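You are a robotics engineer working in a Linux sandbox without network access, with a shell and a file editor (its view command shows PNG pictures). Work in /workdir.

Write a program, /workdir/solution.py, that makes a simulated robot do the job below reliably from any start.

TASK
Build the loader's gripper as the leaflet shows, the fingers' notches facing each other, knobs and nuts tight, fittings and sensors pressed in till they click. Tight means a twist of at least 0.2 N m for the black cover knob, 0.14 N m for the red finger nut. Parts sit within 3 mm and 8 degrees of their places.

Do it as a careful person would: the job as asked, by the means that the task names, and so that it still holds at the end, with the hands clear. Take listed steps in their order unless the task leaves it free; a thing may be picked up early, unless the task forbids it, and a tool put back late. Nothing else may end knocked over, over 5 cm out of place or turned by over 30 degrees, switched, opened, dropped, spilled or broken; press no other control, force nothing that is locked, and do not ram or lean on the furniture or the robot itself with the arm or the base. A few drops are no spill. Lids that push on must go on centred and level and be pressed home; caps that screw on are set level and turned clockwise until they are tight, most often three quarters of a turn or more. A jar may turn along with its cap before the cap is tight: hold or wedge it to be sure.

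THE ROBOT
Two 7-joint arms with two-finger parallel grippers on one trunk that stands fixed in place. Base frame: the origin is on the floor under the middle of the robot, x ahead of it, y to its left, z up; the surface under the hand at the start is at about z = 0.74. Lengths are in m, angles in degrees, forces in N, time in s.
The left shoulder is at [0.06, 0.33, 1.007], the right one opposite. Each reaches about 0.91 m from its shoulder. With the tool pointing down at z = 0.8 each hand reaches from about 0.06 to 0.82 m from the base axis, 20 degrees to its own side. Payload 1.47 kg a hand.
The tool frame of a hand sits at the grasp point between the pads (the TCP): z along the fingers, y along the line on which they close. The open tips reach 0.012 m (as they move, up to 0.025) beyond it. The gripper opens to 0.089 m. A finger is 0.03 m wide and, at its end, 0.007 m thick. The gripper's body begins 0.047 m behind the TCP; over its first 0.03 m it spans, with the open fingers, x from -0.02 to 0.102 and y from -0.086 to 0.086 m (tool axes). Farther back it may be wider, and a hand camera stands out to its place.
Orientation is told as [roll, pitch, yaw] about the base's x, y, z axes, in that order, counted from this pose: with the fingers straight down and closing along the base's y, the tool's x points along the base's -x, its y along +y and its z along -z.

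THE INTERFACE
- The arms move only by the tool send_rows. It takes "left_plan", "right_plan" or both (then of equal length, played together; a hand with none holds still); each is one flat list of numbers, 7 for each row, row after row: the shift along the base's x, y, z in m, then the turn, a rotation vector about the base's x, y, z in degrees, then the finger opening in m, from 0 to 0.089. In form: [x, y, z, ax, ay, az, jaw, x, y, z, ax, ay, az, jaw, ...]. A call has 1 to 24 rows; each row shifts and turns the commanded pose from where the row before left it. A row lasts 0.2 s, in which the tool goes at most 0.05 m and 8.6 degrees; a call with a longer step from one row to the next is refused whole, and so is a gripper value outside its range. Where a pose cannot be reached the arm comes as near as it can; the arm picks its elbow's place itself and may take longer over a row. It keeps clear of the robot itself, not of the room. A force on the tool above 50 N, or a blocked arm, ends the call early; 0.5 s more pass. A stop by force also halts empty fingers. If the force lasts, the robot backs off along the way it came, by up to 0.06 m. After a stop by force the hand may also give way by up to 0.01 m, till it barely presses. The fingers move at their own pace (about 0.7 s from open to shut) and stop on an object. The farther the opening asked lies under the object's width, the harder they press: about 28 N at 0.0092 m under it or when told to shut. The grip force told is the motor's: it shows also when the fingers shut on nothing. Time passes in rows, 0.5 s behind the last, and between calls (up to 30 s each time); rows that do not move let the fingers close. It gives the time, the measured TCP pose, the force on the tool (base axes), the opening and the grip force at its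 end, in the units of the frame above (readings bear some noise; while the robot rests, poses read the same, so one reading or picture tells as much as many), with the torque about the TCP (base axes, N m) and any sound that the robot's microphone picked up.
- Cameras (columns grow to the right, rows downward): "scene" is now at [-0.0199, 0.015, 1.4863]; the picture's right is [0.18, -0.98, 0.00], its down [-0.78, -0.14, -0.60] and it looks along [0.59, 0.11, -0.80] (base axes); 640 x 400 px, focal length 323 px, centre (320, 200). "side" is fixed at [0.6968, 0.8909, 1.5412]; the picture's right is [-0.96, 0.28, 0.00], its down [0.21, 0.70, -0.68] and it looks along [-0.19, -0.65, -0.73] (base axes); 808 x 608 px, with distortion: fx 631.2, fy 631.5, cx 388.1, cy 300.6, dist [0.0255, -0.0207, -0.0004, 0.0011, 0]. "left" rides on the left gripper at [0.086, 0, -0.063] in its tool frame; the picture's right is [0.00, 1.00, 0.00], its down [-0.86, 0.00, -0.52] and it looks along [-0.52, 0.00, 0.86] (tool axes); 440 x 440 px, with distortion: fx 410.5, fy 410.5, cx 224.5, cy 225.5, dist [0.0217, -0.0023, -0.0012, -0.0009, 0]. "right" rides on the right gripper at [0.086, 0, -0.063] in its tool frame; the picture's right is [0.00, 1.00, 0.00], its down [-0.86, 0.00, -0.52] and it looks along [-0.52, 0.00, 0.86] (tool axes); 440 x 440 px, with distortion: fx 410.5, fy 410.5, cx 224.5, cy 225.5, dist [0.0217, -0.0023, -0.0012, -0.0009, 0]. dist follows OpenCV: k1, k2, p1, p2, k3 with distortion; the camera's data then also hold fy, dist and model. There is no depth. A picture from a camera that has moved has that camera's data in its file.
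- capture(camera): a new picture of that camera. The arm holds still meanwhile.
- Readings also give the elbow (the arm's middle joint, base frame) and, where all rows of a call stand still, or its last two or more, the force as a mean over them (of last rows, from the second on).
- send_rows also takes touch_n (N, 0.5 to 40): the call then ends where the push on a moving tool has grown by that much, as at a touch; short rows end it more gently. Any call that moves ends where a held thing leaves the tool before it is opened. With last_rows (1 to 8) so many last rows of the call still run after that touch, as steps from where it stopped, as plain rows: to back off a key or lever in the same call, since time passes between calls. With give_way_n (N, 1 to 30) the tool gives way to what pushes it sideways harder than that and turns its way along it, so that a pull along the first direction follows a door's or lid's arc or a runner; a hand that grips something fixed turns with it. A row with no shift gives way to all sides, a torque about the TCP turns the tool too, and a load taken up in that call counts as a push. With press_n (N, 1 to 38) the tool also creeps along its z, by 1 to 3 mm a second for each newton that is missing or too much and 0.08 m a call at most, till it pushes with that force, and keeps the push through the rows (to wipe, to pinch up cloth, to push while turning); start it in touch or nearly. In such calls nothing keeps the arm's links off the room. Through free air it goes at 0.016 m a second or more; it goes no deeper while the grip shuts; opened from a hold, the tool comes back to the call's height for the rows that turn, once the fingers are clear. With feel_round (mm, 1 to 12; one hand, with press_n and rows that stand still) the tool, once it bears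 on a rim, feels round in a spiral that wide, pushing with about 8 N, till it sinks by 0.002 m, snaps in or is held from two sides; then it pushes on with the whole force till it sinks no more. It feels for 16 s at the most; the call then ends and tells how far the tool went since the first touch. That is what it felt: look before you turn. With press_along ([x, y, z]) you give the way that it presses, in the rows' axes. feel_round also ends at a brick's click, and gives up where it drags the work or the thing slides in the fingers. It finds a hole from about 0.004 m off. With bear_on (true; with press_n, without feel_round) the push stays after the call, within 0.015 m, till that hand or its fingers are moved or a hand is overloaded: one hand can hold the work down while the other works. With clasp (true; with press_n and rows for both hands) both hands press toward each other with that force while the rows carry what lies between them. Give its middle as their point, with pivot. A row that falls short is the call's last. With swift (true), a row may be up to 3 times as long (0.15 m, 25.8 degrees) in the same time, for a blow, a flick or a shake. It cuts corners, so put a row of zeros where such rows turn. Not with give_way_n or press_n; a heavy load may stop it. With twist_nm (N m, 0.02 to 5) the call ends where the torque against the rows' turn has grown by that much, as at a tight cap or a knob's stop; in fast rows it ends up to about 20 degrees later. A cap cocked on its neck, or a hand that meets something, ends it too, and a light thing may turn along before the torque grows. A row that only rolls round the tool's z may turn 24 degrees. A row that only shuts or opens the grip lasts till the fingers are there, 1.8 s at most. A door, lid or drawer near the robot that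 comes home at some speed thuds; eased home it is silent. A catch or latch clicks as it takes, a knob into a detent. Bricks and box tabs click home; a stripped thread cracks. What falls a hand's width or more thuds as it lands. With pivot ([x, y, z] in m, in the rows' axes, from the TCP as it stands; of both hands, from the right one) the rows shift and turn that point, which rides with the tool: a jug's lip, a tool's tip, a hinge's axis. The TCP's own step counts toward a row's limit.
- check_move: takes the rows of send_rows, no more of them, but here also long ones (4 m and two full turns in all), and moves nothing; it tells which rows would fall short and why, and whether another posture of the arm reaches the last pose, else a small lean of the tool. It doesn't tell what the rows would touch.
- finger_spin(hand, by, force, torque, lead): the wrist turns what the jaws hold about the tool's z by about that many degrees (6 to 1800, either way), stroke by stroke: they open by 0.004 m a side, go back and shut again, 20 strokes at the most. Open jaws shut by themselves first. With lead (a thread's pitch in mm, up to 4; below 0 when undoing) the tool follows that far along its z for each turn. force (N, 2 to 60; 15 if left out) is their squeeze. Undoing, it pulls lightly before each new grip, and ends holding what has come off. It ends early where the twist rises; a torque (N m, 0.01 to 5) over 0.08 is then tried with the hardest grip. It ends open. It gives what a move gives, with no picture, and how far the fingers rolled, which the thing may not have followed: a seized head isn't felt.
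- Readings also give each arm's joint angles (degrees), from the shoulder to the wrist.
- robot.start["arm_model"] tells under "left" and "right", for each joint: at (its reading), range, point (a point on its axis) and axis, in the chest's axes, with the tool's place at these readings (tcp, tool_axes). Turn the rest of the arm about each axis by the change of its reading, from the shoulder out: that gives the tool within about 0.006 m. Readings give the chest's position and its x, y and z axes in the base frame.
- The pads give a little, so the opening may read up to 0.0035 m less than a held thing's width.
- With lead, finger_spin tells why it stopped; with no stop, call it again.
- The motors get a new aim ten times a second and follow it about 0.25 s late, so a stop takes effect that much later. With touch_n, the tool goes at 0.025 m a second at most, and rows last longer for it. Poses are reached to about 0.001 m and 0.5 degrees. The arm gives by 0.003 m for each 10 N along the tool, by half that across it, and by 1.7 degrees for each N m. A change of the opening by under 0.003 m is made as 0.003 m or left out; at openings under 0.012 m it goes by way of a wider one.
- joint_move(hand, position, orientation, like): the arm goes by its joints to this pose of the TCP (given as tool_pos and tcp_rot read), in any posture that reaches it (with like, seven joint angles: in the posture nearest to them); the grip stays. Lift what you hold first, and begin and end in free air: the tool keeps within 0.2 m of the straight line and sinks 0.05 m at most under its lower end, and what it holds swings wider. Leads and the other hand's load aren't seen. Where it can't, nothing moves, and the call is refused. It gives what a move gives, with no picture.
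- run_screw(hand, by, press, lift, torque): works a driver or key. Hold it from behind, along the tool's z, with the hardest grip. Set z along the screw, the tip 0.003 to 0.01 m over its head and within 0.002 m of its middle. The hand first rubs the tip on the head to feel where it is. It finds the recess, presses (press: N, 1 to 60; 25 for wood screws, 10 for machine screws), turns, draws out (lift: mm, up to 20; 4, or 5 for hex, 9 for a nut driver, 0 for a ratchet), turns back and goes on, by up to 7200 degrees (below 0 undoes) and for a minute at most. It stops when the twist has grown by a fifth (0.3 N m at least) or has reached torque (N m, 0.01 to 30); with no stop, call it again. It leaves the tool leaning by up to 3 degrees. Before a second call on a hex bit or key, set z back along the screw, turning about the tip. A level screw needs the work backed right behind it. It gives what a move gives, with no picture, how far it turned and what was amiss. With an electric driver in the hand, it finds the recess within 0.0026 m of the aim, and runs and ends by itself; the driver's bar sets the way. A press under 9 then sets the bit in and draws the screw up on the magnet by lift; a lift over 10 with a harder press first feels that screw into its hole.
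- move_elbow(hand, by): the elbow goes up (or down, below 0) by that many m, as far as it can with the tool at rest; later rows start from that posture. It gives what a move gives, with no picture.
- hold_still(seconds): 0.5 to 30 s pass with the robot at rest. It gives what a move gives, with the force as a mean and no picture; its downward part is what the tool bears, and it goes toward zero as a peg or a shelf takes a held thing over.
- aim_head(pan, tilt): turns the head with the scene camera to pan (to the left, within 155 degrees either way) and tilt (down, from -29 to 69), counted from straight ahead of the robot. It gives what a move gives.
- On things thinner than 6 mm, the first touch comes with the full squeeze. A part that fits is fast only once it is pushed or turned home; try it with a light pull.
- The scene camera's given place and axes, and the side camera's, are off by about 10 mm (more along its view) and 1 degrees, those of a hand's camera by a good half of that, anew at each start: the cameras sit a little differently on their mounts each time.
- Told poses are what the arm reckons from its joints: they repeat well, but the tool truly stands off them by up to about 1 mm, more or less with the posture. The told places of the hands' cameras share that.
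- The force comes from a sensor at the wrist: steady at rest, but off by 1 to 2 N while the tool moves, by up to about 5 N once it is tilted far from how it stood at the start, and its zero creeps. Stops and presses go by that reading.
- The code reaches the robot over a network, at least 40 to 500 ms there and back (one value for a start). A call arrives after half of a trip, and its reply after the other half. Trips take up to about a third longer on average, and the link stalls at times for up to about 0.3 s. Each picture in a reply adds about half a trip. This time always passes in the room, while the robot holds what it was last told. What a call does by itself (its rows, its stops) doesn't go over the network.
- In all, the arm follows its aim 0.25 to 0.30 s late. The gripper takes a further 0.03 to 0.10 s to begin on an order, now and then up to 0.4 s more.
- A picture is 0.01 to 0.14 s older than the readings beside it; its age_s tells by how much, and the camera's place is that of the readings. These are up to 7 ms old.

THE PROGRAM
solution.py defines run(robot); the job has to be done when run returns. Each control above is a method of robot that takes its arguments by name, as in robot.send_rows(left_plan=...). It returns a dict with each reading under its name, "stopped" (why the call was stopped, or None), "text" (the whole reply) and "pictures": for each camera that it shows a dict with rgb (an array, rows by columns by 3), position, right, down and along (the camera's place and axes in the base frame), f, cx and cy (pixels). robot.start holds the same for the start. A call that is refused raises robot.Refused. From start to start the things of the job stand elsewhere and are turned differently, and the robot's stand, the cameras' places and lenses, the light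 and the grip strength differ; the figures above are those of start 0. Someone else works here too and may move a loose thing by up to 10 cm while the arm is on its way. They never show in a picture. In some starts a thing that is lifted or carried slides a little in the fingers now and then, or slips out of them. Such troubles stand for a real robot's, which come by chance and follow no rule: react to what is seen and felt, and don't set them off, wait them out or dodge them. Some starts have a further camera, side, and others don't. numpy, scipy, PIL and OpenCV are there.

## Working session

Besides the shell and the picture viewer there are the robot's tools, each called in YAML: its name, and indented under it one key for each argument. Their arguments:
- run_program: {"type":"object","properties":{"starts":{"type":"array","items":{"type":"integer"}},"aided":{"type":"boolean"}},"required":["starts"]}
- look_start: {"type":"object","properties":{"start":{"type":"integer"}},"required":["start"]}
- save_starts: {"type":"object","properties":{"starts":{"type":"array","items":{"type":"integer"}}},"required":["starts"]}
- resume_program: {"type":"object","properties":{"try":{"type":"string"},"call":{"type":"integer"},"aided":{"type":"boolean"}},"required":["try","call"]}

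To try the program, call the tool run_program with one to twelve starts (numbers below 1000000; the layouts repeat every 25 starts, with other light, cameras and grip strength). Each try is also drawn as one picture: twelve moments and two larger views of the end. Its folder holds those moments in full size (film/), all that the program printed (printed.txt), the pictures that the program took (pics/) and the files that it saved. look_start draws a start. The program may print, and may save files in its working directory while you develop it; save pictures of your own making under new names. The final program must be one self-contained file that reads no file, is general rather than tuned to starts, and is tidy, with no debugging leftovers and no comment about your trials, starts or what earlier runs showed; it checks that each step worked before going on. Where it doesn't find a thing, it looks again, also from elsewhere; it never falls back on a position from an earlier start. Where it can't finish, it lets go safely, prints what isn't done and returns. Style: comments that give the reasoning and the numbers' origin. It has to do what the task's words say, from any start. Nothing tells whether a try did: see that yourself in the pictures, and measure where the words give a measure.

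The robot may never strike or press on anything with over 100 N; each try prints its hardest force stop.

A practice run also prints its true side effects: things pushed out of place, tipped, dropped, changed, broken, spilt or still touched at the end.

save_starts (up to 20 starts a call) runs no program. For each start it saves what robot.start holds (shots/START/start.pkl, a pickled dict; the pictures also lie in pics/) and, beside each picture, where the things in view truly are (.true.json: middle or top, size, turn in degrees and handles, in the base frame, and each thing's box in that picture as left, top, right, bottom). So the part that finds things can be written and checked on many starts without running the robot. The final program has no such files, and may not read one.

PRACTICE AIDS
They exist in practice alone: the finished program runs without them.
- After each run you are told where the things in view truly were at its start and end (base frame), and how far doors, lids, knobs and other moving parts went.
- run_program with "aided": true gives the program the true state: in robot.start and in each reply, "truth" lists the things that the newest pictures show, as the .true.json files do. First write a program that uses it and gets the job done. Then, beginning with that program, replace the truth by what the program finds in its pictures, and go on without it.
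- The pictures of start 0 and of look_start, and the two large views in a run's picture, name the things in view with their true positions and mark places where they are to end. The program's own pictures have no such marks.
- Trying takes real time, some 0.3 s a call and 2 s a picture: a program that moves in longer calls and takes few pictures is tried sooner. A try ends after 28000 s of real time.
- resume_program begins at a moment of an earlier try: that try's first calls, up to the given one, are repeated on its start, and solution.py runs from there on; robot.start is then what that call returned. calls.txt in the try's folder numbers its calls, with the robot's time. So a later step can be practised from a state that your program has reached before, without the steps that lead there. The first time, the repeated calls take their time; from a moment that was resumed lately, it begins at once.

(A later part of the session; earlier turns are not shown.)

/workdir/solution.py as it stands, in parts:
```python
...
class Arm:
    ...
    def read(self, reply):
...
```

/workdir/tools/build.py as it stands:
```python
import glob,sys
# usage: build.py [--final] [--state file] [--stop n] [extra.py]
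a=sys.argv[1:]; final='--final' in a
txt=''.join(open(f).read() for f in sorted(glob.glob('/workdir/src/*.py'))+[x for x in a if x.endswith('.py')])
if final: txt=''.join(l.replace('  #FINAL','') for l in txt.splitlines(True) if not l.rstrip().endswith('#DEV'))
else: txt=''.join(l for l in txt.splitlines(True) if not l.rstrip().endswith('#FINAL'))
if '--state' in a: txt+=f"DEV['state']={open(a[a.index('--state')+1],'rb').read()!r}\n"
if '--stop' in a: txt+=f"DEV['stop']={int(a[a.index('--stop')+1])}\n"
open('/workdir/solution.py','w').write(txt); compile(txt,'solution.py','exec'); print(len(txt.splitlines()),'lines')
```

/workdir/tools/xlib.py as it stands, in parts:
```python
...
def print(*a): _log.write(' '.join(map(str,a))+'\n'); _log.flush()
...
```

```bash
cd /workdir && sed -n 60,330p src/70_plan.py | grep -v '#DEV'; sed -n 278,316p src/80_job.py | grep -v '#DEV'
```

```text
                  for name, side in sides]
    return steps


class Grasp:
    """The tool's pose in the part's frame as it takes the part (`taking`) and then holds it (`local`).

    They differ where the fingers close askew and so turn the part square to themselves.
    """

    def __init__(self, taking, local, width, opening, cost=0.0):
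        self.taking, self.local, self.width, self.opening, self.cost = taking, local, width, opening, cost


class Plan:
    """An arm takes a thing with a grasp and brings it to `goal`: its place (`final`), or else a stop on the way."""

    def __init__(self, cost=np.inf, arm=None, grasp=None, goal=None):
        self.cost, self.arm, self.grasp, self.goal = cost, arm, grasp, goal
        self.final = False

    def __bool__(self):
        return self.arm is not None

    @property
    def shoves(self):
        """Whether the fingers stay shut and push the thing along."""
        return self.grasp.opening == 0


PITCHES = (0, 10, -10, 20, -20, 30, -30, 40, 50, 60)  # past 60 the gripper's body meets the table, past -30 its camera
RELEASE = 6 * MM  # how much the fingers open to let go
HEADROOM = 0.05  # the hand comes and goes by a pose about this much higher


def pad_pose(grip, middle, axes, aside, depth):
    """The tool pose that has a grip's middle between the pads, `aside` of their middle and `depth` from their tips."""
    return pose(middle - axes @ (aside, 0, tip_reach(grip.width) - depth), axes)


def grasps_of(scene, kind, T, heights, skews=(0,)):
    """The grasps for which there is room around a part that lies in its usual rest at pose T."""
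    grip, grasps = kind.grip, []
    middle = apply(T, grip.middle)
    floor = max(scene.level + 1.5 * MM, middle[2] - grip.depth)  # of the pads' lowest corner
    for skew in skews:
        tools, depths = [], []
        for (x, y, z), flip, pitch in itertools.product(grip.lines @ T[:3, :3].T, (0, 180), PITCHES):
            if abs(z) < 0.2:
                lean = np.radians(abs(pitch))
                aside = min(10, 0.225 * abs(pitch)) * MM  # a leaning pad takes the part near its low corner
                depth = min(grip.depth, (middle[2] - floor - (15.5 * MM - aside) * np.sin(lean)) / np.cos(lean))
                axes = tool_axes(np.degrees(np.arctan2(-x, y)) + flip + skew, pitch)
                tools.append(pad_pose(grip, middle, axes, -np.sign(pitch) * aside, depth))
                depths.append(depth)
        tools, depths = np.array(tools), np.array(depths)
        squared = flat_pose(*middle, skew) @ pose(-middle) @ T
        span = round(grip.width + 0.031 * np.sin(np.radians(abs(skew))), 4)
        # Where it is cramped, the fingers open less or stay higher.
        choices = [(min(span + spare, WIDE_OPEN), rise) for rise in (0, 3 * MM, 6 * MM) for spare in (12 * MM, 6 * MM)]
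        costs = np.full((len(choices), len(tools)), np.inf)
        for row, (opening, rise) in enumerate(choices):
            todo = (costs.min(0) > 0.7 * row) & ((rise == 0) | (depths - rise >= grip.least))
            costs[row, todo] = 0.7 * row + heights.crowding(raised(tools[todo], rise), grip.width, opening)
        for tool, row, cost in zip(tools, costs.argmin(0), costs.min(0)):
            opening, rise = choices[row]
            if np.isfinite(cost):
                tool = raised(tool, rise)
                cost += scene.ill_fame(tool) + tilt_of(tool) / 15 + abs(skew) / 10
                grasps.append(Grasp(inverse(T) @ tool, inverse(squared) @ tool, grip.width, opening, cost))
    return grasps


def best_move(arms, kind, T, grasps, goals, heights, lean, drop=0.0, onward=0.0, failures=()):
    """The cheapest Plan from pose T to one of the goals, each of which has an `onward` cost.

    It shuns ending like one of the `failures`, as an arm's errors repeat in a like posture.
    """
    best = Plan()
    if not grasps:
        return best
    takings = T @ np.array([grasp.taking for grasp in grasps])
    ends = np.array(goals)[None] @ np.array([grasp.local for grasp in grasps])[:, None]
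    upright = tilt_of(ends) <= lean
    if not upright.any():
        return best
    # With round parts many pairs of grasp and goal end in the same tool pose.
    _, first, again = np.unique(np.round(ends[upright].reshape(-1, 16) + 1e-5, 3), axis=0,
                                return_index=True, return_inverse=True)
    distinct = ends[upright][first]
    room = 0.5 * heights.crowding(raised(distinct, drop), kind.grip.width, kind.grip.width + RELEASE)
    for arm in arms:
        put = room + tilt_of(distinct) / 10
        for tool in (tool for failed, tool in failures if failed is arm):
            put += ILL_FAME / 2 * (angle_between(distinct[:, :3, 0], tool[:3, 0]) < 35)
        # More to spare here, as the hand has to make up for a part that slides in the fingers.
        put[np.isfinite(put)] += arm.kinematics.strain(distinct[np.isfinite(put)], HEADROOM, spare=12)
        costs = np.full(upright.shape, np.inf)
        costs[upright] = put[again.ravel()]
        useful = np.isfinite(costs).any(1)
        costs[useful] += arm.kinematics.strain(takings[useful], HEADROOM)[:, None]
        costs += np.array([grasp.cost for grasp in grasps])[:, None] + onward
        i, j = np.unravel_index(costs.argmin(), costs.shape)
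        if costs[i, j] < best.cost:
            best = Plan(costs[i, j], arm, grasps[i], goals[j])
    return best


HANDY = np.array([0.45, 0.0])  # around here both hands reach in any yaw
AWKWARD = 14  # a cost; turning a plug upright costs 7 at the least, and a grasp that has failed 8 more


def free_spot(scene, heights, kind):
    spots = HANDY + np.array(list(itertools.product(np.arange(-0.09, 0.13, 0.01), np.arange(-0.25, 0.25, 0.01))))
    room = np.minimum(heights.room(scene.level)[cells_of(spots)], kind.radius + 0.055)
    return spots[np.argmax(room - 0.1 * np.linalg.norm(spots - HANDY, axis=1))]


def plan_for(scene, arms, thing, step):
    """Straight to the place if one arm can do that; else to a spot from which one can."""
    kind, heights = thing.kind, scene.heights(without=thing)
    places = [step.place(scene) @ alike for alike in kind.alike]

    def direct(T):
        grasps = grasps_of(scene, kind, T, heights)
        return best_move(arms, kind, T, grasps, places, heights, step.lean, step.drop, failures=step.failures)

    straight = direct(thing.pose)
    straight.final = bool(straight)
    if straight.cost < AWKWARD:
        return straight
    spot, rest = free_spot(scene, heights, kind), kind.rests[-1]
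    period = rest.period or 30
    stops, onward = [], []
    for yaw in np.arange(0, period, 30):
        T = kind.lying(rest, *spot, scene.level, yaw)
        if heights.gaps(heights.loose, [T], kind.skin[::7])[0] > -MM:
            cost = direct(T).cost
            cost = cost if cost < AWKWARD else np.inf
            for spin in np.arange(0, 360, period):
                stops.append(kind.lying(rest, *spot, scene.level, yaw + spin))
                # Where the part lies now is known to be no use, whatever a few millimetres seem to change.
                onward.append(np.inf if np.less(apart(stops[-1], thing.pose), (0.025, 20)).all() else cost)
    for skews in ((0,), (-15, 15, -30, 30)) if stops else ():
        grasps = grasps_of(scene, kind, thing.pose, heights, skews)
        plan = best_move(arms, kind, thing.pose, grasps, stops, heights, 62, 3 * MM, np.array(onward))
        if plan:
            return plan
    return straight or plan_shove(scene, arms, thing) or plan_righting(scene, arms, thing)


def tumbled_grasps(scene, thing, grip, heights):
    """The grasps for which there is room around a part that lies any way up."""
    T, tools, costs = thing.pose, [], []
    for line in np.r_[grip.lines, -grip.lines]:
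        x, y, z = T[:3, :3] @ line
        roll = np.degrees(np.arcsin(np.clip(z, -1, 1)))
        square_on = turn((0, 0, np.degrees(np.arctan2(-x, y)))) @ turn((roll, 0, 0))
        alongs = (0,) if line[2] else (0, -3, 2)
        for pitch in PITCHES if abs(roll) < 42 else ():
            axes = square_on @ tool_axes(0, pitch)
            for along, aside, depth in itertools.product(alongs, (0, -5, 5, -10, 10), (5, 2)):  # mm
                tools.append(pad_pose(grip, apply(T, grip.middle + along * MM * UP), axes, aside * MM, depth * MM))
                costs.append(abs(roll) / 10 + abs(pitch) / 30 + abs(along) / 4 + abs(aside) / 10 + (5 - depth) / 2)
    tools, costs, grasps = np.reshape(tools, (-1, 4, 4)), np.array(costs), []
    for opening, dearer in ((grip.width + 12 * MM, 0), (grip.width + 6 * MM, 1)):
        crowding = heights.crowding(tools, grip.width, opening)
        hand = np.concatenate(hand_points(opening, opening))[::2]
        fits = np.isfinite(crowding)
        for rise in (0, 0.007, 0.015, 0.03):  # nor may the hand meet the part itself on its way down
            fits[fits] = ~thing.kind.shape.contains(apply_each(inverse(T) @ raised(tools[fits], rise), hand)).any(1)
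        grasps += [Grasp(inverse(T) @ tool, inverse(T) @ tool, grip.width, opening, cost + scene.ill_fame(tool))
                   for tool, cost in zip(tools[fits], (costs + crowding + dearer)[fits])]
        tools, costs = tools[~fits], costs[~fits]
    return grasps


def plan_righting(scene, arms, thing):
    """Lays a tumbled part on the open mat, turned toward its usual rest as far as the hand can pitch."""
    kind, heights = thing.kind, scene.heights(without=thing)
    plans = [righting_by(scene, arms, thing, grip, heights) for grip in (kind.grip, *kind.spare_grips)]
    for plan, grip in zip(plans[1:], kind.spare_grips):  # held far from its middle, a part tends to swing
        plan.cost += 2 + np.linalg.norm(grip.middle - kind.middle) / 0.015
    return min(plans, key=lambda plan: plan.cost)


def righting_by(scene, arms, thing, grip, heights):
    kind, grasps = thing.kind, tumbled_grasps(scene, thing, grip, heights)
    if not grasps:
        return Plan()
    holds = np.array([grasp.local for grasp in grasps])
    fingers, rest = hand_points(grip.width, grip.width + RELEASE)
    costs, lows = np.zeros((2, len(PITCHES), len(grasps)))
    for row, pitch in enumerate(PITCHES):
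        up = tool_axes(0, pitch)[2]
        ups = holds[:, :3, :3] @ up  # in the part's frame
        part_low = (kind.skin[::9] @ ups.T).min(0) - (holds[:, :3, 3] * ups).sum(1)
        lows[row] = np.minimum(part_low, min((fingers @ up).min() - 1 * MM, (rest @ up).min() - 5 * MM))
        # The part should topple and fall little; a rest other than its usual one takes a further turn.
        ends = topplings(kind)[(ups @ UPWARDS.T).argmax(1)]
        tipped, fall = kind.tipped_by(ends), part_low - lows[row]
        costs[row] = (tipped > 25) * (6 + tipped / 12) + angle_between(ups, ends) / 10 + fall / (2 * MM)
    totals = costs.min(0) + [grasp.cost for grasp in grasps]
    totals = np.array([totals + arm.kinematics.strain(thing.pose @ holds, HEADROOM) for arm in arms])
    spot = free_spot(scene, heights, kind)
    for index in np.argsort(totals, axis=None)[:min(np.isfinite(totals).sum(), 30)]:
        arm, i = arms[index // len(grasps)], index % len(grasps)
        row, middle = costs[:, i].argmin(), apply(inverse(holds[i]), kind.middle)
        ends = np.array([pose((*(spot - (axes @ middle)[:2]), scene.level - lows[row, i]), axes)
                         for axes in (tool_axes(yaw, PITCHES[row]) for yaw in range(0, 360, 20))])
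        goals = ends @ inverse(holds[i])
        put = arm.kinematics.strain(ends, HEADROOM) + heights.crowding(ends, grip.width, grip.width + RELEASE)
        put[heights.gaps(heights.loose, goals, kind.skin[::7]) < -2 * MM] = np.inf
        if np.isfinite(put.min()):
            return Plan(totals.flat[index], arm, grasps[i], goals[put.argmin()])
    return Plan()


def shoving_poses(thing, way):
    """Tool poses with the shut fingers 4 mm behind a part, to push it that way; and their costs."""
    skin, across = apply(thing.pose, thing.kind.skin), np.cross(UP, way)
    foot, top = skin[:, 2].min(), skin[:, 2].max()
    # A low push slides a part. A high one topples it, which suits one that stands on edge.
    levels = [foot + 2 * MM, foot + 0.55 * (top - foot), top - 4 * MM]
    tools, costs = [], []
    for yaw, pitch, (rank, level) in itertools.product((0, 90, 180, 270), (0, 20, 40), enumerate(levels)):
        axes = tool_axes(np.degrees(np.arctan2(way[1], way[0])) + yaw, pitch)
        fingers = hand_points(0.0, 0.0)[0] @ axes.T
        lift = level - fingers[:, 2].min()
        tips = fingers[fingers[:, 2] + lift < level + 4 * MM]
        met = skin[skin[:, 2] > level]
        behind = (met @ way).min() - 4 * MM - (fingers[fingers[:, 2] + lift < top] @ way).max()
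        centred = (met.mean(0) - tips.mean(0)) @ across
        for aside in (0, -8 * MM, 8 * MM):
            tools.append(pose(behind * way + (centred + aside) * across + lift * UP, axes))
            costs.append(abs(rank - thing.tumbled) + pitch / 20 + abs(aside) / (8 * MM) + (yaw % 180 == 0) / 2)
    return np.array(tools), np.array(costs)


def plan_shove(scene, arms, thing):
    """Pushes a part that no grasp reaches toward open mat."""
    kind, heights = thing.kind, scene.heights(without=thing)
    room, half = heights.room(scene.level), np.ptp(kind.skin, axis=0) / 2
    # The part may graze what it lies against, so only its core has to pass.
    core = apply(thing.pose, kind.middle + (kind.skin[::5] - kind.middle) * (1 - 2.5 * MM / half)) + MM * UP
    pushes = []
    for way in level_ways(yaw_of(scene.body.pose) + np.arange(0, 360, 15)):
        shifts = np.outer(np.arange(0.01, 0.105, 0.01), way)
        free = np.minimum.accumulate(heights.gaps(heights.exact, [pose(shift) for shift in shifts], core)) > 0
        for shift in shifts[free][3::2]:
            end = thing.middle + shift
            worth = min(room[cells_of(end)], 0.08) - 0.3 * max(0.25, np.linalg.norm(end[:2] - HANDY))
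            pushes.append((0.15 * np.linalg.norm(shift) - worth, way, shift))
    best = Plan()
    for _, way, shift in sorted(pushes, key=lambda push: push[0]):
        tools, costs = shoving_poses(thing, way)
        costs += [scene.ill_fame(tool) for tool in tools]
        for share in np.linspace(0, 1, int(np.linalg.norm(shift) / 0.012) + 1):
            left = np.isfinite(costs)
            costs[left] += 0.1 * heights.crowding(pose(share * shift) @ tools[left], 0.0, 0.0)
        tools, costs = tools[np.isfinite(costs)], costs[np.isfinite(costs)]
        costs = np.array([costs + sum(arm.kinematics.strain(ends, HEADROOM) for ends in (tools, pose(shift) @ tools))
                          for arm in arms])
        if costs.min(initial=np.inf) < best.cost:
            which, i = np.unravel_index(costs.argmin(), costs.shape)
            taking = inverse(thing.pose) @ tools[i]
            best = Plan(costs.min(), arms[which], Grasp(taking, taking, 0.0, 0.0), shifted(thing.pose, shift))
        if best.cost < ILL_FAME:  # else it may be a push that has failed before
            break
    return best
    def hunt(self):
        """Looks for the lost part from three sides: from near by if its whereabouts are in the
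        scene, else from far enough to take in where it may have bounced. True if it shows."""
        scene, lost = self.scene, self.scene.lost
        # A right pose has a merit of about 1, a wrong one up to 0.7. From afar a hint will do.
        target, distance, reach, least = lost.middle, 0.18 + 0.8 * lost.kind.radius, 0.025, 0.72
        if lost not in scene.things:
            target[2], distance, reach, least = scene.heights().exact[cells_of(target)], 0.33, 0.14, 0.58
        arm, view = self.view_of(self.arms, target, distance, (LOOKING_DOWN, 42, 20))
        views = [view]
        for _ in range(2):
            views.append(self.view_of([arm], target, distance, (0, 60, 10, 20), unlike=views)[1])
        for view in views:
            view.pose = inverse(scene.reckoning_error(view, target)) @ view.pose
        scene.things = [thing for thing in scene.things if thing is not lost]
        found = Hunt(scene, lost.kind, views).find(lost, reach)
        if found.merit < least:
            return False
        scene.lost = found
        scene.things.append(found)
        return True

    @staticmethod
    def see_load(arm, view):
        """Measures how the part lies in the fingers; True if it has slid since the last look.

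        Between flat pads it can slide along their two sides, and turn. One camera misjudges
        distance by millimetres, so it cannot tell the two sides apart; but a part's weight and
        the pushes on it are upright. So it is free to the side only as far as the hand has pitched.
        """
        load, shape = arm.load, arm.load.kind.shape
        pads, known = arm.tool @ pose((0, 0, tip_reach(load.width) - 6 * MM)), arm.tool @ load.local
        lean, slid = np.degrees(np.arctan2(-arm.tool[2, 0], -arm.tool[2, 2])), False
        if load.lean is None:  # the first look, with the part still on the mat
            T = fit(view, shape, known, pads, (1, 1.5, 0.3, 0.2, 0.2, 0.4), 2.5 * MM)
            support, load.lean = support_of(view, shape, T)[0], lean
        else:
```

```bash
cd /workdir && python3 tools/build.py --final && cp solution.py backup_final_d.py && rm -rf src_048_backup && cp -r src src_048_backup && python3 - <<'E'
import ast,builtins,sys
src=open('solution.py').read(); tree=ast.parse(src)
defs=[n.name for n in ast.walk(tree) if isinstance(n,(ast.FunctionDef,ast.ClassDef))]
import re
for d in sorted(set(defs)):
    if len(re.findall(r'\b'+re.escape(d)+r'\b',src))<2 and not d.startswith('__'): print('unused',d)
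for n in tree.body:
    if isinstance(n,ast.Assign):
        for t in ast.walk(n.targets[0]):
            if isinstance(t,ast.Name) and len(re.findall(r'\b'+t.id+r'\b',src))<2: print('unused const',t.id)
E
```

```text
2586 lines
```

run_program:
  starts: [185,186,187,188,189,190,191,192,193,194,195,196]

```text
start 185: the program ran to its end; ended at 1269 s after 808 calls; force stops 0; side effects: none; picture: runs/048_start185/film.png
truly, at the start (base frame, m): brass pinion middle [0.731, -0.025, 0.754], turned 63.0 degrees; slotted cover middle [0.725, 0.206, 0.757], turned -90.0 degrees; rack slide middle [0.454, 0.228, 0.767], turned -73.0 degrees; blue riser block middle [0.72, -0.075, 0.746], turned -98.0 degrees; notched finger middle [0.438, -0.095, 0.747], turned 35.0 degrees; rack slide middle [0.555, 0.124, 0.767], turned 7.0 degrees; blue riser block middle [0.731, -0.474, 0.746], turned 163.0 degrees; notched finger middle [0.556, -0.43, 0.747], turned -104.0 degrees; black cover knob middle [0.651, 0.124, 0.748], turned -51.0 degrees; red finger nut middle [0.608, -0.522, 0.748], turned -108.0 degrees; brass air fitting middle [0.422, -0.325, 0.748], turned -118.0 degrees; orange jaw sensor middle [0.642, -0.283, 0.748], turned 97.0 degrees; black cover knob middle [0.485, -0.001, 0.748], turned -135.0 degrees; red finger nut middle [0.375, -0.232, 0.748], turned -84.0 degrees; brass air fitting middle [0.497, -0.204, 0.748], turned -144.0 degrees; orange jaw sensor middle [0.721, -0.183, 0.748], turned 80.0 degrees
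truly, at the end (base frame, m): brass pinion middle [0.62, -0.05, 0.79], turned 62.0 degrees; slotted cover middle [0.62, -0.05, 0.791], turned -90.0 degrees; rack slide middle [0.62, -0.034, 0.803], turned 90.0 degrees; blue riser block middle [0.62, 0.003, 0.801], turned 0.0 degrees; notched finger middle [0.621, -0.009, 0.814], turned 90.0 degrees; rack slide middle [0.62, -0.065, 0.803], turned -91.0 degrees; blue riser block middle [0.619, -0.102, 0.801], turned -91.0 degrees; notched finger middle [0.62, -0.09, 0.814], turned -91.0 degrees; black cover knob middle [0.62, 0.048, 0.802], turned -54.0 degrees; red finger nut middle [0.62, -0.102, 0.83], turned 132.0 degrees; brass air fitting middle [0.57, -0.076, 0.774], turned 90.0 degrees; orange jaw sensor middle [0.57, -0.13, 0.78], turned 170.0 degrees; black cover knob middle [0.62, -0.148, 0.802], turned -131.0 degrees; red finger nut middle [0.62, 0.003, 0.83], turned -4.0 degrees; brass air fitting middle [0.57, -0.024, 0.774], turned 90.0 degrees; orange jaw sensor middle [0.57, 0.03, 0.78], turned 169.0 degrees
Trouble: the rack is no longer where it was seen
The gripper is built.

start 186: the program ran to its end; ended at 1423 s after 855 calls; force stops 0; side effects: none; picture: runs/048_start186/film.png
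truly, at the start (base frame, m): brass pinion middle [0.752, -0.02, 0.754], turned 68.0 degrees; slotted cover middle [0.673, 0.219, 0.757], turned -91.0 degrees; rack slide middle [0.432, -0.067, 0.767], turned 40.0 degrees; blue riser block middle [0.75, -0.141, 0.746], turned -32.0 degrees; notched finger middle [0.373, -0.217, 0.747], turned -66.0 degrees; rack slide middle [0.41, 0.315, 0.767], turned -141.0 degrees; blue riser block middle [0.512, -0.176, 0.746], turned 23.0 degrees; notched finger middle [0.504, 0.028, 0.747], turned -88.0 degrees; black cover knob middle [0.685, -0.052, 0.748], turned -72.0 degrees; red finger nut middle [0.642, -0.36, 0.748], turned -126.0 degrees; brass air fitting middle [0.73, 0.028, 0.748], turned 109.0 degrees; orange jaw sensor middle [0.575, -0.296, 0.748], turned -81.0 degrees; black cover knob middle [0.607, 0.255, 0.748], turned -88.0 degrees; red finger nut middle [0.451, -0.235, 0.748], turned 156.0 degrees; brass air fitting middle [0.45, -0.351, 0.748], turned -136.0 degrees; orange jaw sensor middle [0.639, -0.452, 0.748], turned -83.0 degrees
truly, at the end (base frame, m): brass pinion middle [0.62, -0.05, 0.79], turned 62.0 degrees; slotted cover middle [0.62, -0.05, 0.791], turned -90.0 degrees; rack slide middle [0.62, -0.065, 0.803], turned -91.0 degrees; blue riser block middle [0.62, 0.004, 0.801], turned 0.0 degrees; notched finger middle [0.62, -0.09, 0.814], turned -90.0 degrees; rack slide middle [0.62, -0.034, 0.803], turned 89.0 degrees; blue riser block middle [0.62, -0.102, 0.801], turned 90.0 degrees; notched finger middle [0.621, -0.009, 0.814], turned 90.0 degrees; black cover knob middle [0.62, -0.148, 0.802], turned -37.0 degrees; red finger nut middle [0.62, -0.102, 0.83], turned -105.0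 degrees; brass air fitting middle [0.57, -0.076, 0.774], turned 91.0 degrees; orange jaw sensor middle [0.57, -0.13, 0.78], turned 160.0 degrees; black cover knob middle [0.62, 0.048, 0.802], turned -144.0 degrees; red finger nut middle [0.62, 0.003, 0.83], turned -136.0 degrees; brass air fitting middle [0.57, -0.024, 0.774], turned 90.0 degrees; orange jaw sensor middle [0.57, 0.03, 0.78], turned 171.0 degrees
The gripper is built.

start 187: the program ran to its end; ended at 1365 s after 844 calls; force stops 0; side effects: none; picture: runs/048_start187/film.png
truly, at the start (base frame, m): brass pinion middle [0.738, -0.086, 0.754], turned -127.0 degrees; slotted cover middle [0.693, 0.207, 0.757], turned -91.0 degrees; rack slide middle [0.367, 0.173, 0.767], turned 160.0 degrees; blue riser block middle [0.762, -0.258, 0.746], turned -30.0 degrees; notched finger middle [0.521, -0.304, 0.747], turned 13.0 degrees; rack slide middle [0.592, 0.142, 0.767], turned 118.0 degrees; blue riser block middle [0.763, -0.474, 0.746], turned 133.0 degrees; notched finger middle [0.435, 0.026, 0.747], turned 154.0 degrees; black cover knob middle [0.504, -0.009, 0.748], turned -126.0 degrees; red finger nut middle [0.42, -0.372, 0.748], turned 172.0 degrees; brass air fitting middle [0.654, -0.265, 0.748], turned -21.0 degrees; orange jaw sensor middle [0.5, -0.234, 0.748], turned 169.0 degrees; black cover knob middle [0.489, -0.108, 0.748], turned 126.0 degrees; red finger nut middle [0.619, -0.539, 0.748], turned -167.0 degrees; brass air fitting middle [0.643, -0.471, 0.748], turned -123.0 degrees; orange jaw sensor middle [0.707, -0.232, 0.748], turned 104.0 degrees
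truly, at the end (base frame, m): brass pinion middle [0.62, -0.1, 0.79], turned -124.0 degrees; slotted cover middle [0.62, -0.1, 0.791], turned -90.0 degrees; rack slide middle [0.62, -0.084, 0.803], turned 90.0 degrees; blue riser block middle [0.619, -0.047, 0.801], turned 90.0 degrees; notched finger middle [0.62, -0.14, 0.814], turned -89.0 degrees; rack slide middle [0.62, -0.115, 0.803], turned -91.0 degrees; blue riser block middle [0.62, -0.152, 0.801], turned -89.0 degrees; notched finger middle [0.619, -0.059, 0.814], turned 90.0 degrees; black cover knob middle [0.62, -0.002, 0.802], turned -129.0 degrees; red finger nut middle [0.62, -0.047, 0.83], turned -152.0 degrees; brass air fitting middle [0.57, -0.074, 0.774], turned 90.0 degrees; orange jaw sensor middle [0.57, -0.18, 0.78], turned 135.0 degrees; black cover knob middle [0.62, -0.198, 0.802], turned 145.0 degrees; red finger nut middle [0.62, -0.152, 0.83], turned -88.0 degrees; brass air fitting middle [0.57, -0.126, 0.774], turned 92.0 degrees; orange jaw sensor middle [0.57, -0.02, 0.78], turned 165.0 degrees
The gripper is built.

start 188: the program ran to its end; ended at 1665 s after 1021 calls; force stops 0; side effects: none; picture: runs/048_start188/film.png
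truly, at the start (base frame, m): brass pinion middle [0.505, 0.098, 0.754], turned -82.0 degrees; slotted cover middle [0.685, 0.416, 0.757], turned -84.0 degrees; rack slide middle [0.373, 0.097, 0.767], turned -46.0 degrees; blue riser block middle [0.42, -0.019, 0.746], turned 178.0 degrees; notched finger middle [0.443, -0.198, 0.747], turned 33.0 degrees; rack slide middle [0.341, 0.311, 0.767], turned 96.0 degrees; blue riser block middle [0.491, -0.05, 0.746], turned -63.0 degrees; notched finger middle [0.461, -0.298, 0.747], turned -45.0 degrees; black cover knob middle [0.525, 0.292, 0.748], turned 102.0 degrees; red finger nut middle [0.514, -0.157, 0.748], turned 55.0 degrees; brass air fitting middle [0.527, -0.107, 0.748], turned 166.0 degrees; orange jaw sensor middle [0.626, -0.222, 0.748], turned 172.0 degrees; black cover knob middle [0.587, 0.501, 0.748], turned 110.0 degrees; red finger nut middle [0.698, 0.006, 0.748], turned 5.0 degrees; brass air fitting middle [0.636, -0.101, 0.748], turned 107.0 degrees; orange jaw sensor middle [0.859, -0.086, 0.748], turned -86.0 degrees
truly, at the end (base frame, m): brass pinion middle [0.619, 0.1, 0.79], turned -78.0 degrees; slotted cover middle [0.62, 0.1, 0.791], turned 90.0 degrees; rack slide middle [0.62, 0.084, 0.803], turned -90.0 degrees; blue riser block middle [0.62, 0.152, 0.801], turned 90.0 degrees; notched finger middle [0.62, 0.14, 0.814], turned 90.0 degrees; rack slide middle [0.62, 0.116, 0.803], turned 89.0 degrees; blue riser block middle [0.621, 0.047, 0.801], turned 0.0 degrees; notched finger middle [0.621, 0.059, 0.814], turned -90.0 degrees; black cover knob middle [0.62, 0.002, 0.802], turned 39.0 degrees; red finger nut middle [0.62, 0.047, 0.83], turned 46.0 degrees; brass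 air fitting middle [0.57, 0.074, 0.774], turned -89.0 degrees; orange jaw sensor middle [0.57, 0.02, 0.78], turned -180.0 degrees; black cover knob middle [0.62, 0.198, 0.802], turned 35.0 degrees; red finger nut middle [0.62, 0.153, 0.83], turned 27.0 degrees; brass air fitting middle [0.57, 0.126, 0.774], turned 91.0 degrees; orange jaw sensor middle [0.57, 0.18, 0.78], turned -118.0 degrees
Trouble: the knob is no longer where it was seen
Trouble: the fitting slipped out of the fingers
The gripper is built.

start 189: the program ran to its end; ended at 1651 s after 877 calls; force stops 0; side effects: none; picture: runs/048_start189/film.png
truly, at the start (base frame, m): brass pinion middle [0.51, 0.083, 0.754], turned 157.0 degrees; slotted cover middle [0.747, 0.262, 0.757], turned -81.0 degrees; rack slide middle [0.454, 0.444, 0.767], turned -136.0 degrees; blue riser block middle [0.752, -0.092, 0.746], turned 177.0 degrees; notched finger middle [0.441, 0.062, 0.747], turned -74.0 degrees; rack slide middle [0.598, 0.393, 0.767], turned -91.0 degrees; blue riser block middle [0.599, -0.4, 0.746], turned 37.0 degrees; notched finger middle [0.498, -0.303, 0.747], turned 136.0 degrees; black cover knob middle [0.519, 0.237, 0.748], turned 147.0 degrees; red finger nut middle [0.738, -0.427, 0.748], turned -110.0 degrees; brass air fitting middle [0.533, -0.235, 0.748], turned -155.0 degrees; orange jaw sensor middle [0.47, -0.047, 0.748], turned 110.0 degrees; black cover knob middle [0.419, 0.351, 0.748], turned -162.0 degrees; red finger nut middle [0.594, -0.223, 0.748], turned -57.0 degrees; brass air fitting middle [0.564, -0.173, 0.748], turned 90.0 degrees; orange jaw sensor middle [0.366, -0.304, 0.748], turned -93.0 degrees
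truly, at the end (base frame, m): brass pinion middle [0.62, 0.0, 0.79], turned 160.0 degrees; slotted cover middle [0.62, 0.0, 0.791], turned -90.0 degrees; rack slide middle [0.62, 0.016, 0.803], turned 90.0 degrees; blue riser block middle [0.62, 0.053, 0.801], turned -90.0 degrees; notched finger middle [0.62, 0.041, 0.814], turned 90.0 degrees; rack slide middle [0.62, -0.015, 0.803], turned -90.0 degrees; blue riser block middle [0.621, -0.052, 0.801], turned 90.0 degrees; notched finger middle [0.62, -0.04, 0.814], turned -90.0 degrees; black cover knob middle [0.62, -0.098, 0.802], turned 96.0 degrees; red finger nut middle [0.62, -0.052, 0.83], turned -30.0 degrees; brass air fitting middle [0.57, 0.026, 0.774], turned 90.0 degrees; orange jaw sensor middle [0.57, 0.08, 0.78], turned 124.0 degrees; black cover knob middle [0.62, 0.098, 0.802], turned 143.0 degrees; red finger nut middle [0.62, 0.053, 0.83], turned -40.0 degrees; brass air fitting middle [0.57, -0.026, 0.774], turned 90.0 degrees; orange jaw sensor middle [0.57, -0.08, 0.78], turned -169.0 degrees
The gripper is built.

start 190: the program ran to its end; ended at 1448 s after 955 calls; force stops 0; side effects: none; picture: runs/048_start190/film.png
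truly, at the start (base frame, m): brass pinion middle [0.698, 0.162, 0.754], turned 114.0 degrees; slotted cover middle [0.717, 0.339, 0.757], turned -81.0 degrees; rack slide middle [0.302, 0.186, 0.767], turned -121.0 degrees; blue riser block middle [0.701, 0.042, 0.746], turned 94.0 degrees; notched finger middle [0.399, 0.064, 0.747], turned -106.0 degrees; rack slide middle [0.6, 0.431, 0.767], turned 6.0 degrees; blue riser block middle [0.533, -0.325, 0.746], turned -132.0 degrees; notched finger middle [0.798, -0.259, 0.747], turned -52.0 degrees; black cover knob middle [0.426, 0.162, 0.748], turned -146.0 degrees; red finger nut middle [0.751, -0.14, 0.748], turned -102.0 degrees; brass air fitting middle [0.752, 0.129, 0.748], turned 101.0 degrees; orange jaw sensor middle [0.573, -0.228, 0.748], turned -76.0 degrees; black cover knob middle [0.628, 0.307, 0.748], turned -45.0 degrees; red finger nut middle [0.583, -0.298, 0.748], turned 59.0 degrees; brass air fitting middle [0.696, -0.005, 0.748], turned -18.0 degrees; orange jaw sensor middle [0.638, -0.156, 0.748], turned -43.0 degrees
truly, at the end (base frame, m): brass pinion middle [0.62, 0.05, 0.79], turned 103.0 degrees; slotted cover middle [0.62, 0.05, 0.791], turned -90.0 degrees; rack slide middle [0.62, 0.035, 0.803], turned -90.0 degrees; blue riser block middle [0.621, 0.103, 0.801], turned 90.0 degrees; notched finger middle [0.62, 0.091, 0.814], turned 90.0 degrees; rack slide middle [0.62, 0.066, 0.803], turned 89.0 degrees; blue riser block middle [0.62, -0.002, 0.801], turned 0.0 degrees; notched finger middle [0.62, 0.01, 0.814], turned -90.0 degrees; black cover knob middle [0.62, -0.048, 0.802], turned 172.0 degrees; red finger nut middle [0.62, 0.103, 0.83], turned -6.0 degrees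; brass air fitting middle [0.57, 0.076, 0.774], turned 90.0 degrees; orange jaw sensor middle [0.57, 0.13, 0.78], turned 170.0 degrees; black cover knob middle [0.62, 0.148, 0.802], turned -98.0 degrees; red finger nut middle [0.62, -0.002, 0.83], turned 93.0 degrees; brass air fitting middle [0.57, 0.024, 0.774], turned 91.0 degrees; orange jaw sensor middle [0.57, -0.03, 0.78], turned 158.0 degrees
The gripper is built.

start 191: the program ran to its end; ended at 1353 s after 905 calls; force stops 0; side effects: none; picture: runs/048_start191/film.png
truly, at the start (base frame, m): brass pinion middle [0.598, 0.355, 0.754], turned 135.0 degrees; slotted cover middle [0.692, 0.383, 0.757], turned -94.0 degrees; rack slide middle [0.465, 0.082, 0.767], turned 142.0 degrees; blue riser block middle [0.686, -0.401, 0.746], turned -41.0 degrees; notched finger middle [0.374, -0.232, 0.747], turned 40.0 degrees; rack slide middle [0.435, 0.474, 0.767], turned 114.0 degrees; blue riser block middle [0.456, -0.06, 0.746], turned -74.0 degrees; notched finger middle [0.448, -0.151, 0.747], turned 39.0 degrees; black cover knob middle [0.567, 0.452, 0.748], turned -33.0 degrees; red finger nut middle [0.591, -0.253, 0.748], turned -99.0 degrees; brass air fitting middle [0.69, -0.043, 0.748], turned -15.0 degrees; orange jaw sensor middle [0.602, -0.117, 0.748], turned -109.0 degrees; black cover knob middle [0.443, 0.204, 0.748], turned -92.0 degrees; red finger nut middle [0.79, -0.22, 0.748], turned -112.0 degrees; brass air fitting middle [0.625, -0.193, 0.748], turned 38.0 degrees; orange jaw sensor middle [0.539, -0.094, 0.748], turned -95.0 degrees
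truly, at the end (base frame, m): brass pinion middle [0.619, 0.1, 0.79], turned 124.0 degrees; slotted cover middle [0.62, 0.1, 0.791], turned 90.0 degrees; rack slide middle [0.62, 0.084, 0.803], turned -90.0 degrees; blue riser block middle [0.621, 0.047, 0.801], turned 90.0 degrees; notched finger middle [0.621, 0.059, 0.814], turned -89.0 degrees; rack slide middle [0.62, 0.117, 0.803], turned 90.0 degrees; blue riser block middle [0.62, 0.154, 0.801], turned -90.0 degrees; notched finger middle [0.62, 0.142, 0.814], turned 90.0 degrees; black cover knob middle [0.62, 0.198, 0.802], turned -98.0 degrees; red finger nut middle [0.62, 0.047, 0.83], turned -78.0 degrees; brass air fitting middle [0.57, 0.126, 0.774], turned 90.0 degrees; orange jaw sensor middle [0.57, 0.02, 0.78], turned -152.0 degrees; black cover knob middle [0.62, 0.002, 0.802], turned -144.0 degrees; red finger nut middle [0.62, 0.154, 0.83], turned -49.0 degrees; brass air fitting middle [0.57, 0.074, 0.774], turned 90.0 degrees; orange jaw sensor middle [0.57, 0.18, 0.78], turned 164.0 degrees
Trouble: the rack is no longer where it was seen
The gripper is built.

start 192: the program ran to its end; ended at 1316 s after 844 calls; force stops 0; side effects: none; picture: runs/048_start192/film.png
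truly, at the start (base frame, m): brass pinion middle [0.538, -0.226, 0.754], turned -62.0 degrees; slotted cover middle [0.682, 0.229, 0.757], turned -90.0 degrees; rack slide middle [0.58, 0.162, 0.767], turned 23.0 degrees; blue riser block middle [0.449, -0.239, 0.746], turned 36.0 degrees; notched finger middle [0.549, -0.41, 0.747], turned -27.0 degrees; rack slide middle [0.402, 0.117, 0.767], turned -44.0 degrees; blue riser block middle [0.461, -0.072, 0.746], turned -144.0 degrees; notched finger middle [0.422, -0.349, 0.747], turned -25.0 degrees; black cover knob middle [0.601, 0.249, 0.748], turned -28.0 degrees; red finger nut middle [0.703, -0.188, 0.748], turned 79.0 degrees; brass air fitting middle [0.542, -0.306, 0.748], turned -76.0 degrees; orange jaw sensor middle [0.812, -0.377, 0.748], turned -7.0 degrees; black cover knob middle [0.459, 0.23, 0.748], turned 120.0 degrees; red finger nut middle [0.704, -0.014, 0.748], turned -55.0 degrees; brass air fitting middle [0.435, -0.179, 0.748], turned 110.0 degrees; orange jaw sensor middle [0.857, -0.323, 0.748], turned -45.0 degrees
truly, at the end (base frame, m): brass pinion middle [0.62, -0.05, 0.79], turned -48.0 degrees; slotted cover middle [0.62, -0.05, 0.791], turned -90.0 degrees; rack slide middle [0.62, -0.034, 0.803], turned 90.0 degrees; blue riser block middle [0.62, -0.103, 0.801], turned 90.0 degrees; notched finger middle [0.62, -0.091, 0.814], turned -90.0 degrees; rack slide middle [0.62, -0.066, 0.803], turned -90.0 degrees; blue riser block middle [0.619, 0.003, 0.801], turned -89.0 degrees; notched finger middle [0.62, -0.009, 0.814], turned 91.0 degrees; black cover knob middle [0.62, 0.048, 0.802], turned -103.0 degrees; red finger nut middle [0.62, -0.103, 0.83], turned 117.0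 degrees; brass air fitting middle [0.57, -0.024, 0.774], turned 99.0 degrees; orange jaw sensor middle [0.57, -0.13, 0.78], turned 170.0 degrees; black cover knob middle [0.62, -0.148, 0.802], turned 96.0 degrees; red finger nut middle [0.62, 0.003, 0.83], turned -109.0 degrees; brass air fitting middle [0.57, -0.076, 0.774], turned 90.0 degrees; orange jaw sensor middle [0.57, 0.03, 0.78], turned 170.0 degrees
The gripper is built.

start 193: the program ran to its end; ended at 1699 s after 989 calls; force stops 0; side effects: none; picture: runs/048_start193/film.png
truly, at the start (base frame, m): brass pinion middle [0.415, -0.07, 0.754], turned -43.0 degrees; slotted cover middle [0.706, 0.268, 0.757], turned -61.0 degrees; rack slide middle [0.575, 0.161, 0.767], turned -82.0 degrees; blue riser block middle [0.711, -0.026, 0.746], turned -139.0 degrees; notched finger middle [0.48, -0.175, 0.747], turned 51.0 degrees; rack slide middle [0.298, 0.071, 0.767], turned 24.0 degrees; blue riser block middle [0.484, -0.43, 0.746], turned 80.0 degrees; notched finger middle [0.361, -0.35, 0.747], turned 168.0 degrees; black cover knob middle [0.448, 0.058, 0.748], turned 159.0 degrees; red finger nut middle [0.702, -0.141, 0.748], turned 82.0 degrees; brass air fitting middle [0.458, -0.302, 0.748], turned -71.0 degrees; orange jaw sensor middle [0.522, -0.277, 0.748], turned -61.0 degrees; black cover knob middle [0.532, 0.308, 0.748], turned 61.0 degrees; red finger nut middle [0.622, -0.284, 0.748], turned 5.0 degrees; brass air fitting middle [0.385, -0.255, 0.748], turned 31.0 degrees; orange jaw sensor middle [0.557, -0.373, 0.748], turned 109.0 degrees
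truly, at the end (base frame, m): brass pinion middle [0.62, -0.05, 0.79], turned -30.0 degrees; slotted cover middle [0.62, -0.05, 0.791], turned -90.0 degrees; rack slide middle [0.62, -0.033, 0.803], turned 89.0 degrees; blue riser block middle [0.621, 0.004, 0.801], turned -91.0 degrees; notched finger middle [0.62, -0.008, 0.814], turned 89.0 degrees; rack slide middle [0.62, -0.065, 0.803], turned -91.0 degrees; blue riser block middle [0.62, -0.102, 0.801], turned 180.0 degrees; notched finger middle [0.62, -0.09, 0.814], turned -90.0 degrees; black cover knob middle [0.62, 0.048, 0.802], turned 140.0 degrees; red finger nut middle [0.62, 0.004, 0.83], turned 107.0 degrees; brass air fitting middle [0.57, -0.076, 0.774], turned 90.0 degrees; orange jaw sensor middle [0.57, -0.13, 0.78], turned 17.0 degrees; black cover knob middle [0.62, -0.148, 0.802], turned -9.0 degrees; red finger nut middle [0.62, -0.102, 0.83], turned 101.0 degrees; brass air fitting middle [0.57, -0.024, 0.774], turned 90.0 degrees; orange jaw sensor middle [0.57, 0.03, 0.78], turned 163.0 degrees
Trouble: the riser slipped out of the fingers
Trouble: the left arm was stopped: stopped (right hand): the held thing left the tool; the commanded pose is now the measured one
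Trouble: the sensor slipped out of the fingers
The gripper is built.

start 194: the program ran to its end; ended at 1259 s after 842 calls; force stops 0; side effects: none; picture: runs/048_start194/film.png
truly, at the start (base frame, m): brass pinion middle [0.461, -0.009, 0.754], turned -130.0 degrees; slotted cover middle [0.7, 0.221, 0.757], turned -85.0 degrees; rack slide middle [0.512, 0.225, 0.767], turned -26.0 degrees; blue riser block middle [0.691, -0.511, 0.746], turned -155.0 degrees; notched finger middle [0.542, -0.482, 0.747], turned 7.0 degrees; rack slide middle [0.816, 0.282, 0.767], turned -140.0 degrees; blue riser block middle [0.51, -0.29, 0.746], turned 77.0 degrees; notched finger middle [0.488, -0.222, 0.747], turned -161.0 degrees; black cover knob middle [0.482, 0.147, 0.748], turned -112.0 degrees; red finger nut middle [0.528, -0.383, 0.748], turned 108.0 degrees; brass air fitting middle [0.602, -0.348, 0.748], turned -38.0 degrees; orange jaw sensor middle [0.718, -0.142, 0.748], turned 92.0 degrees; black cover knob middle [0.555, 0.127, 0.748], turned 94.0 degrees; red finger nut middle [0.71, -0.197, 0.748], turned -130.0 degrees; brass air fitting middle [0.401, -0.296, 0.748], turned -91.0 degrees; orange jaw sensor middle [0.606, -0.252, 0.748], turned 81.0 degrees
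truly, at the end (base frame, m): brass pinion middle [0.62, -0.05, 0.79], turned -122.0 degrees; slotted cover middle [0.62, -0.049, 0.791], turned -90.0 degrees; rack slide middle [0.62, -0.066, 0.803], turned -91.0 degrees; blue riser block middle [0.62, -0.103, 0.801], turned -89.0 degrees; notched finger middle [0.619, -0.091, 0.814], turned -89.0 degrees; rack slide middle [0.62, -0.035, 0.803], turned 90.0 degrees; blue riser block middle [0.62, 0.003, 0.801], turned 180.0 degrees; notched finger middle [0.62, -0.009, 0.814], turned 90.0 degrees; black cover knob middle [0.62, 0.048, 0.802], turned -132.0 degrees; red finger nut middle [0.62, -0.103, 0.83], turned 129.0 degrees; brass air fitting middle [0.57, -0.076, 0.774], turned 90.0 degrees; orange jaw sensor middle [0.57, 0.03, 0.78], turned 169.0 degrees; black cover knob middle [0.62, -0.148, 0.802], turned 112.0 degrees; red finger nut middle [0.62, 0.002, 0.83], turned 130.0 degrees; brass air fitting middle [0.57, -0.024, 0.774], turned 91.0 degrees; orange jaw sensor middle [0.57, -0.13, 0.78], turned 170.0 degrees
The gripper is built.

start 195: the program ran to its end; ended at 1657 s after 1025 calls; force stops 0; side effects: none; picture: runs/048_start195/film.png
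truly, at the start (base frame, m): brass pinion middle [0.413, 0.141, 0.754], turned -145.0 degrees; slotted cover middle [0.706, 0.428, 0.757], turned -98.0 degrees; rack slide middle [0.532, 0.362, 0.767], turned -177.0 degrees; blue riser block middle [0.725, 0.113, 0.746], turned -119.0 degrees; notched finger middle [0.623, -0.097, 0.747], turned 54.0 degrees; rack slide middle [0.396, 0.524, 0.767], turned -167.0 degrees; blue riser block middle [0.548, -0.05, 0.746], turned 107.0 degrees; notched finger middle [0.571, -0.193, 0.747], turned 93.0 degrees; black cover knob middle [0.487, 0.071, 0.748], turned -69.0 degrees; red finger nut middle [0.67, -0.268, 0.748], turned -115.0 degrees; brass air fitting middle [0.539, 0.256, 0.748], turned 1.0 degrees; orange jaw sensor middle [0.51, 0.188, 0.748], turned 60.0 degrees; black cover knob middle [0.384, 0.207, 0.748], turned 110.0 degrees; red finger nut middle [0.748, 0.026, 0.748], turned 14.0 degrees; brass air fitting middle [0.758, -0.165, 0.748], turned 36.0 degrees; orange jaw sensor middle [0.778, -0.317, 0.748], turned -39.0 degrees
truly, at the end (base frame, m): brass pinion middle [0.62, 0.15, 0.79], turned -129.0 degrees; slotted cover middle [0.62, 0.15, 0.791], turned 90.0 degrees; rack slide middle [0.62, 0.134, 0.803], turned -91.0 degrees; blue riser block middle [0.621, 0.202, 0.801], turned 91.0 degrees; notched finger middle [0.621, 0.191, 0.814], turned 90.0 degrees; rack slide middle [0.62, 0.165, 0.803], turned 89.0 degrees; blue riser block middle [0.62, 0.097, 0.801], turned 180.0 degrees; notched finger middle [0.62, 0.109, 0.814], turned -90.0 degrees; black cover knob middle [0.62, 0.052, 0.802], turned -81.0 degrees; red finger nut middle [0.62, 0.097, 0.83], turned -96.0 degrees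; brass air fitting middle [0.57, 0.124, 0.774], turned 111.0 degrees; orange jaw sensor middle [0.57, 0.23, 0.78], turned -170.0 degrees; black cover knob middle [0.62, 0.248, 0.802], turned 78.0 degrees; red finger nut middle [0.62, 0.202, 0.83], turned 0.0 degrees; brass air fitting middle [0.57, 0.176, 0.774], turned -150.0 degrees; orange jaw sensor middle [0.57, 0.07, 0.78], turned 170.0 degrees
Trouble: the cover slipped out of the fingers
Trouble: the fitting slipped out of the fingers
The gripper is built.

start 196: the program ran to its end; ended at 1356 s after 897 calls; force stops 0; side effects: none; picture: runs/048_start196/film.png
truly, at the start (base frame, m): brass pinion middle [0.708, 0.172, 0.754], turned 147.0 degrees; slotted cover middle [0.711, 0.368, 0.757], turned -82.0 degrees; rack slide middle [0.467, 0.172, 0.767], turned 125.0 degrees; blue riser block middle [0.753, 0.09, 0.746], turned 97.0 degrees; notched finger middle [0.54, -0.213, 0.747], turned 21.0 degrees; rack slide middle [0.475, 0.438, 0.767], turned 147.0 degrees; blue riser block middle [0.783, -0.22, 0.746], turned -55.0 degrees; notched finger middle [0.42, 0.016, 0.747], turned 32.0 degrees; black cover knob middle [0.509, 0.007, 0.748], turned -124.0 degrees; red finger nut middle [0.731, -0.327, 0.748], turned -138.0 degrees; brass air fitting middle [0.623, -0.255, 0.748], turned 67.0 degrees; orange jaw sensor middle [0.612, -0.092, 0.748], turned 88.0 degrees; black cover knob middle [0.47, 0.328, 0.748], turned 152.0 degrees; red finger nut middle [0.755, -0.15, 0.748], turned 66.0 degrees; brass air fitting middle [0.554, -0.099, 0.748], turned -30.0 degrees; orange jaw sensor middle [0.719, 0.129, 0.749], turned 38.0 degrees
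truly, at the end (base frame, m): brass pinion middle [0.62, 0.1, 0.79], turned -179.0 degrees; slotted cover middle [0.62, 0.1, 0.791], turned -90.0 degrees; rack slide middle [0.62, 0.084, 0.803], turned -90.0 degrees; blue riser block middle [0.62, 0.153, 0.801], turned 90.0 degrees; notched finger middle [0.62, 0.06, 0.814], turned -90.0 degrees; rack slide middle [0.62, 0.117, 0.803], turned 89.0 degrees; blue riser block middle [0.62, 0.048, 0.801], turned 0.0 degrees; notched finger middle [0.62, 0.141, 0.814], turned 90.0 degrees; black cover knob middle [0.62, 0.002, 0.802], turned -130.0 degrees; red finger nut middle [0.62, 0.047, 0.83], turned -103.0 degrees; brass air fitting middle [0.57, 0.074, 0.774], turned 86.0 degrees; orange jaw sensor middle [0.57, 0.18, 0.78], turned -170.0 degrees; black cover knob middle [0.62, 0.198, 0.802], turned 99.0 degrees; red finger nut middle [0.62, 0.154, 0.83], turned 102.0 degrees; brass air fitting middle [0.57, 0.126, 0.774], turned 88.0 degrees; orange jaw sensor middle [0.57, 0.02, 0.78], turned -172.0 degrees
The gripper is built.
```

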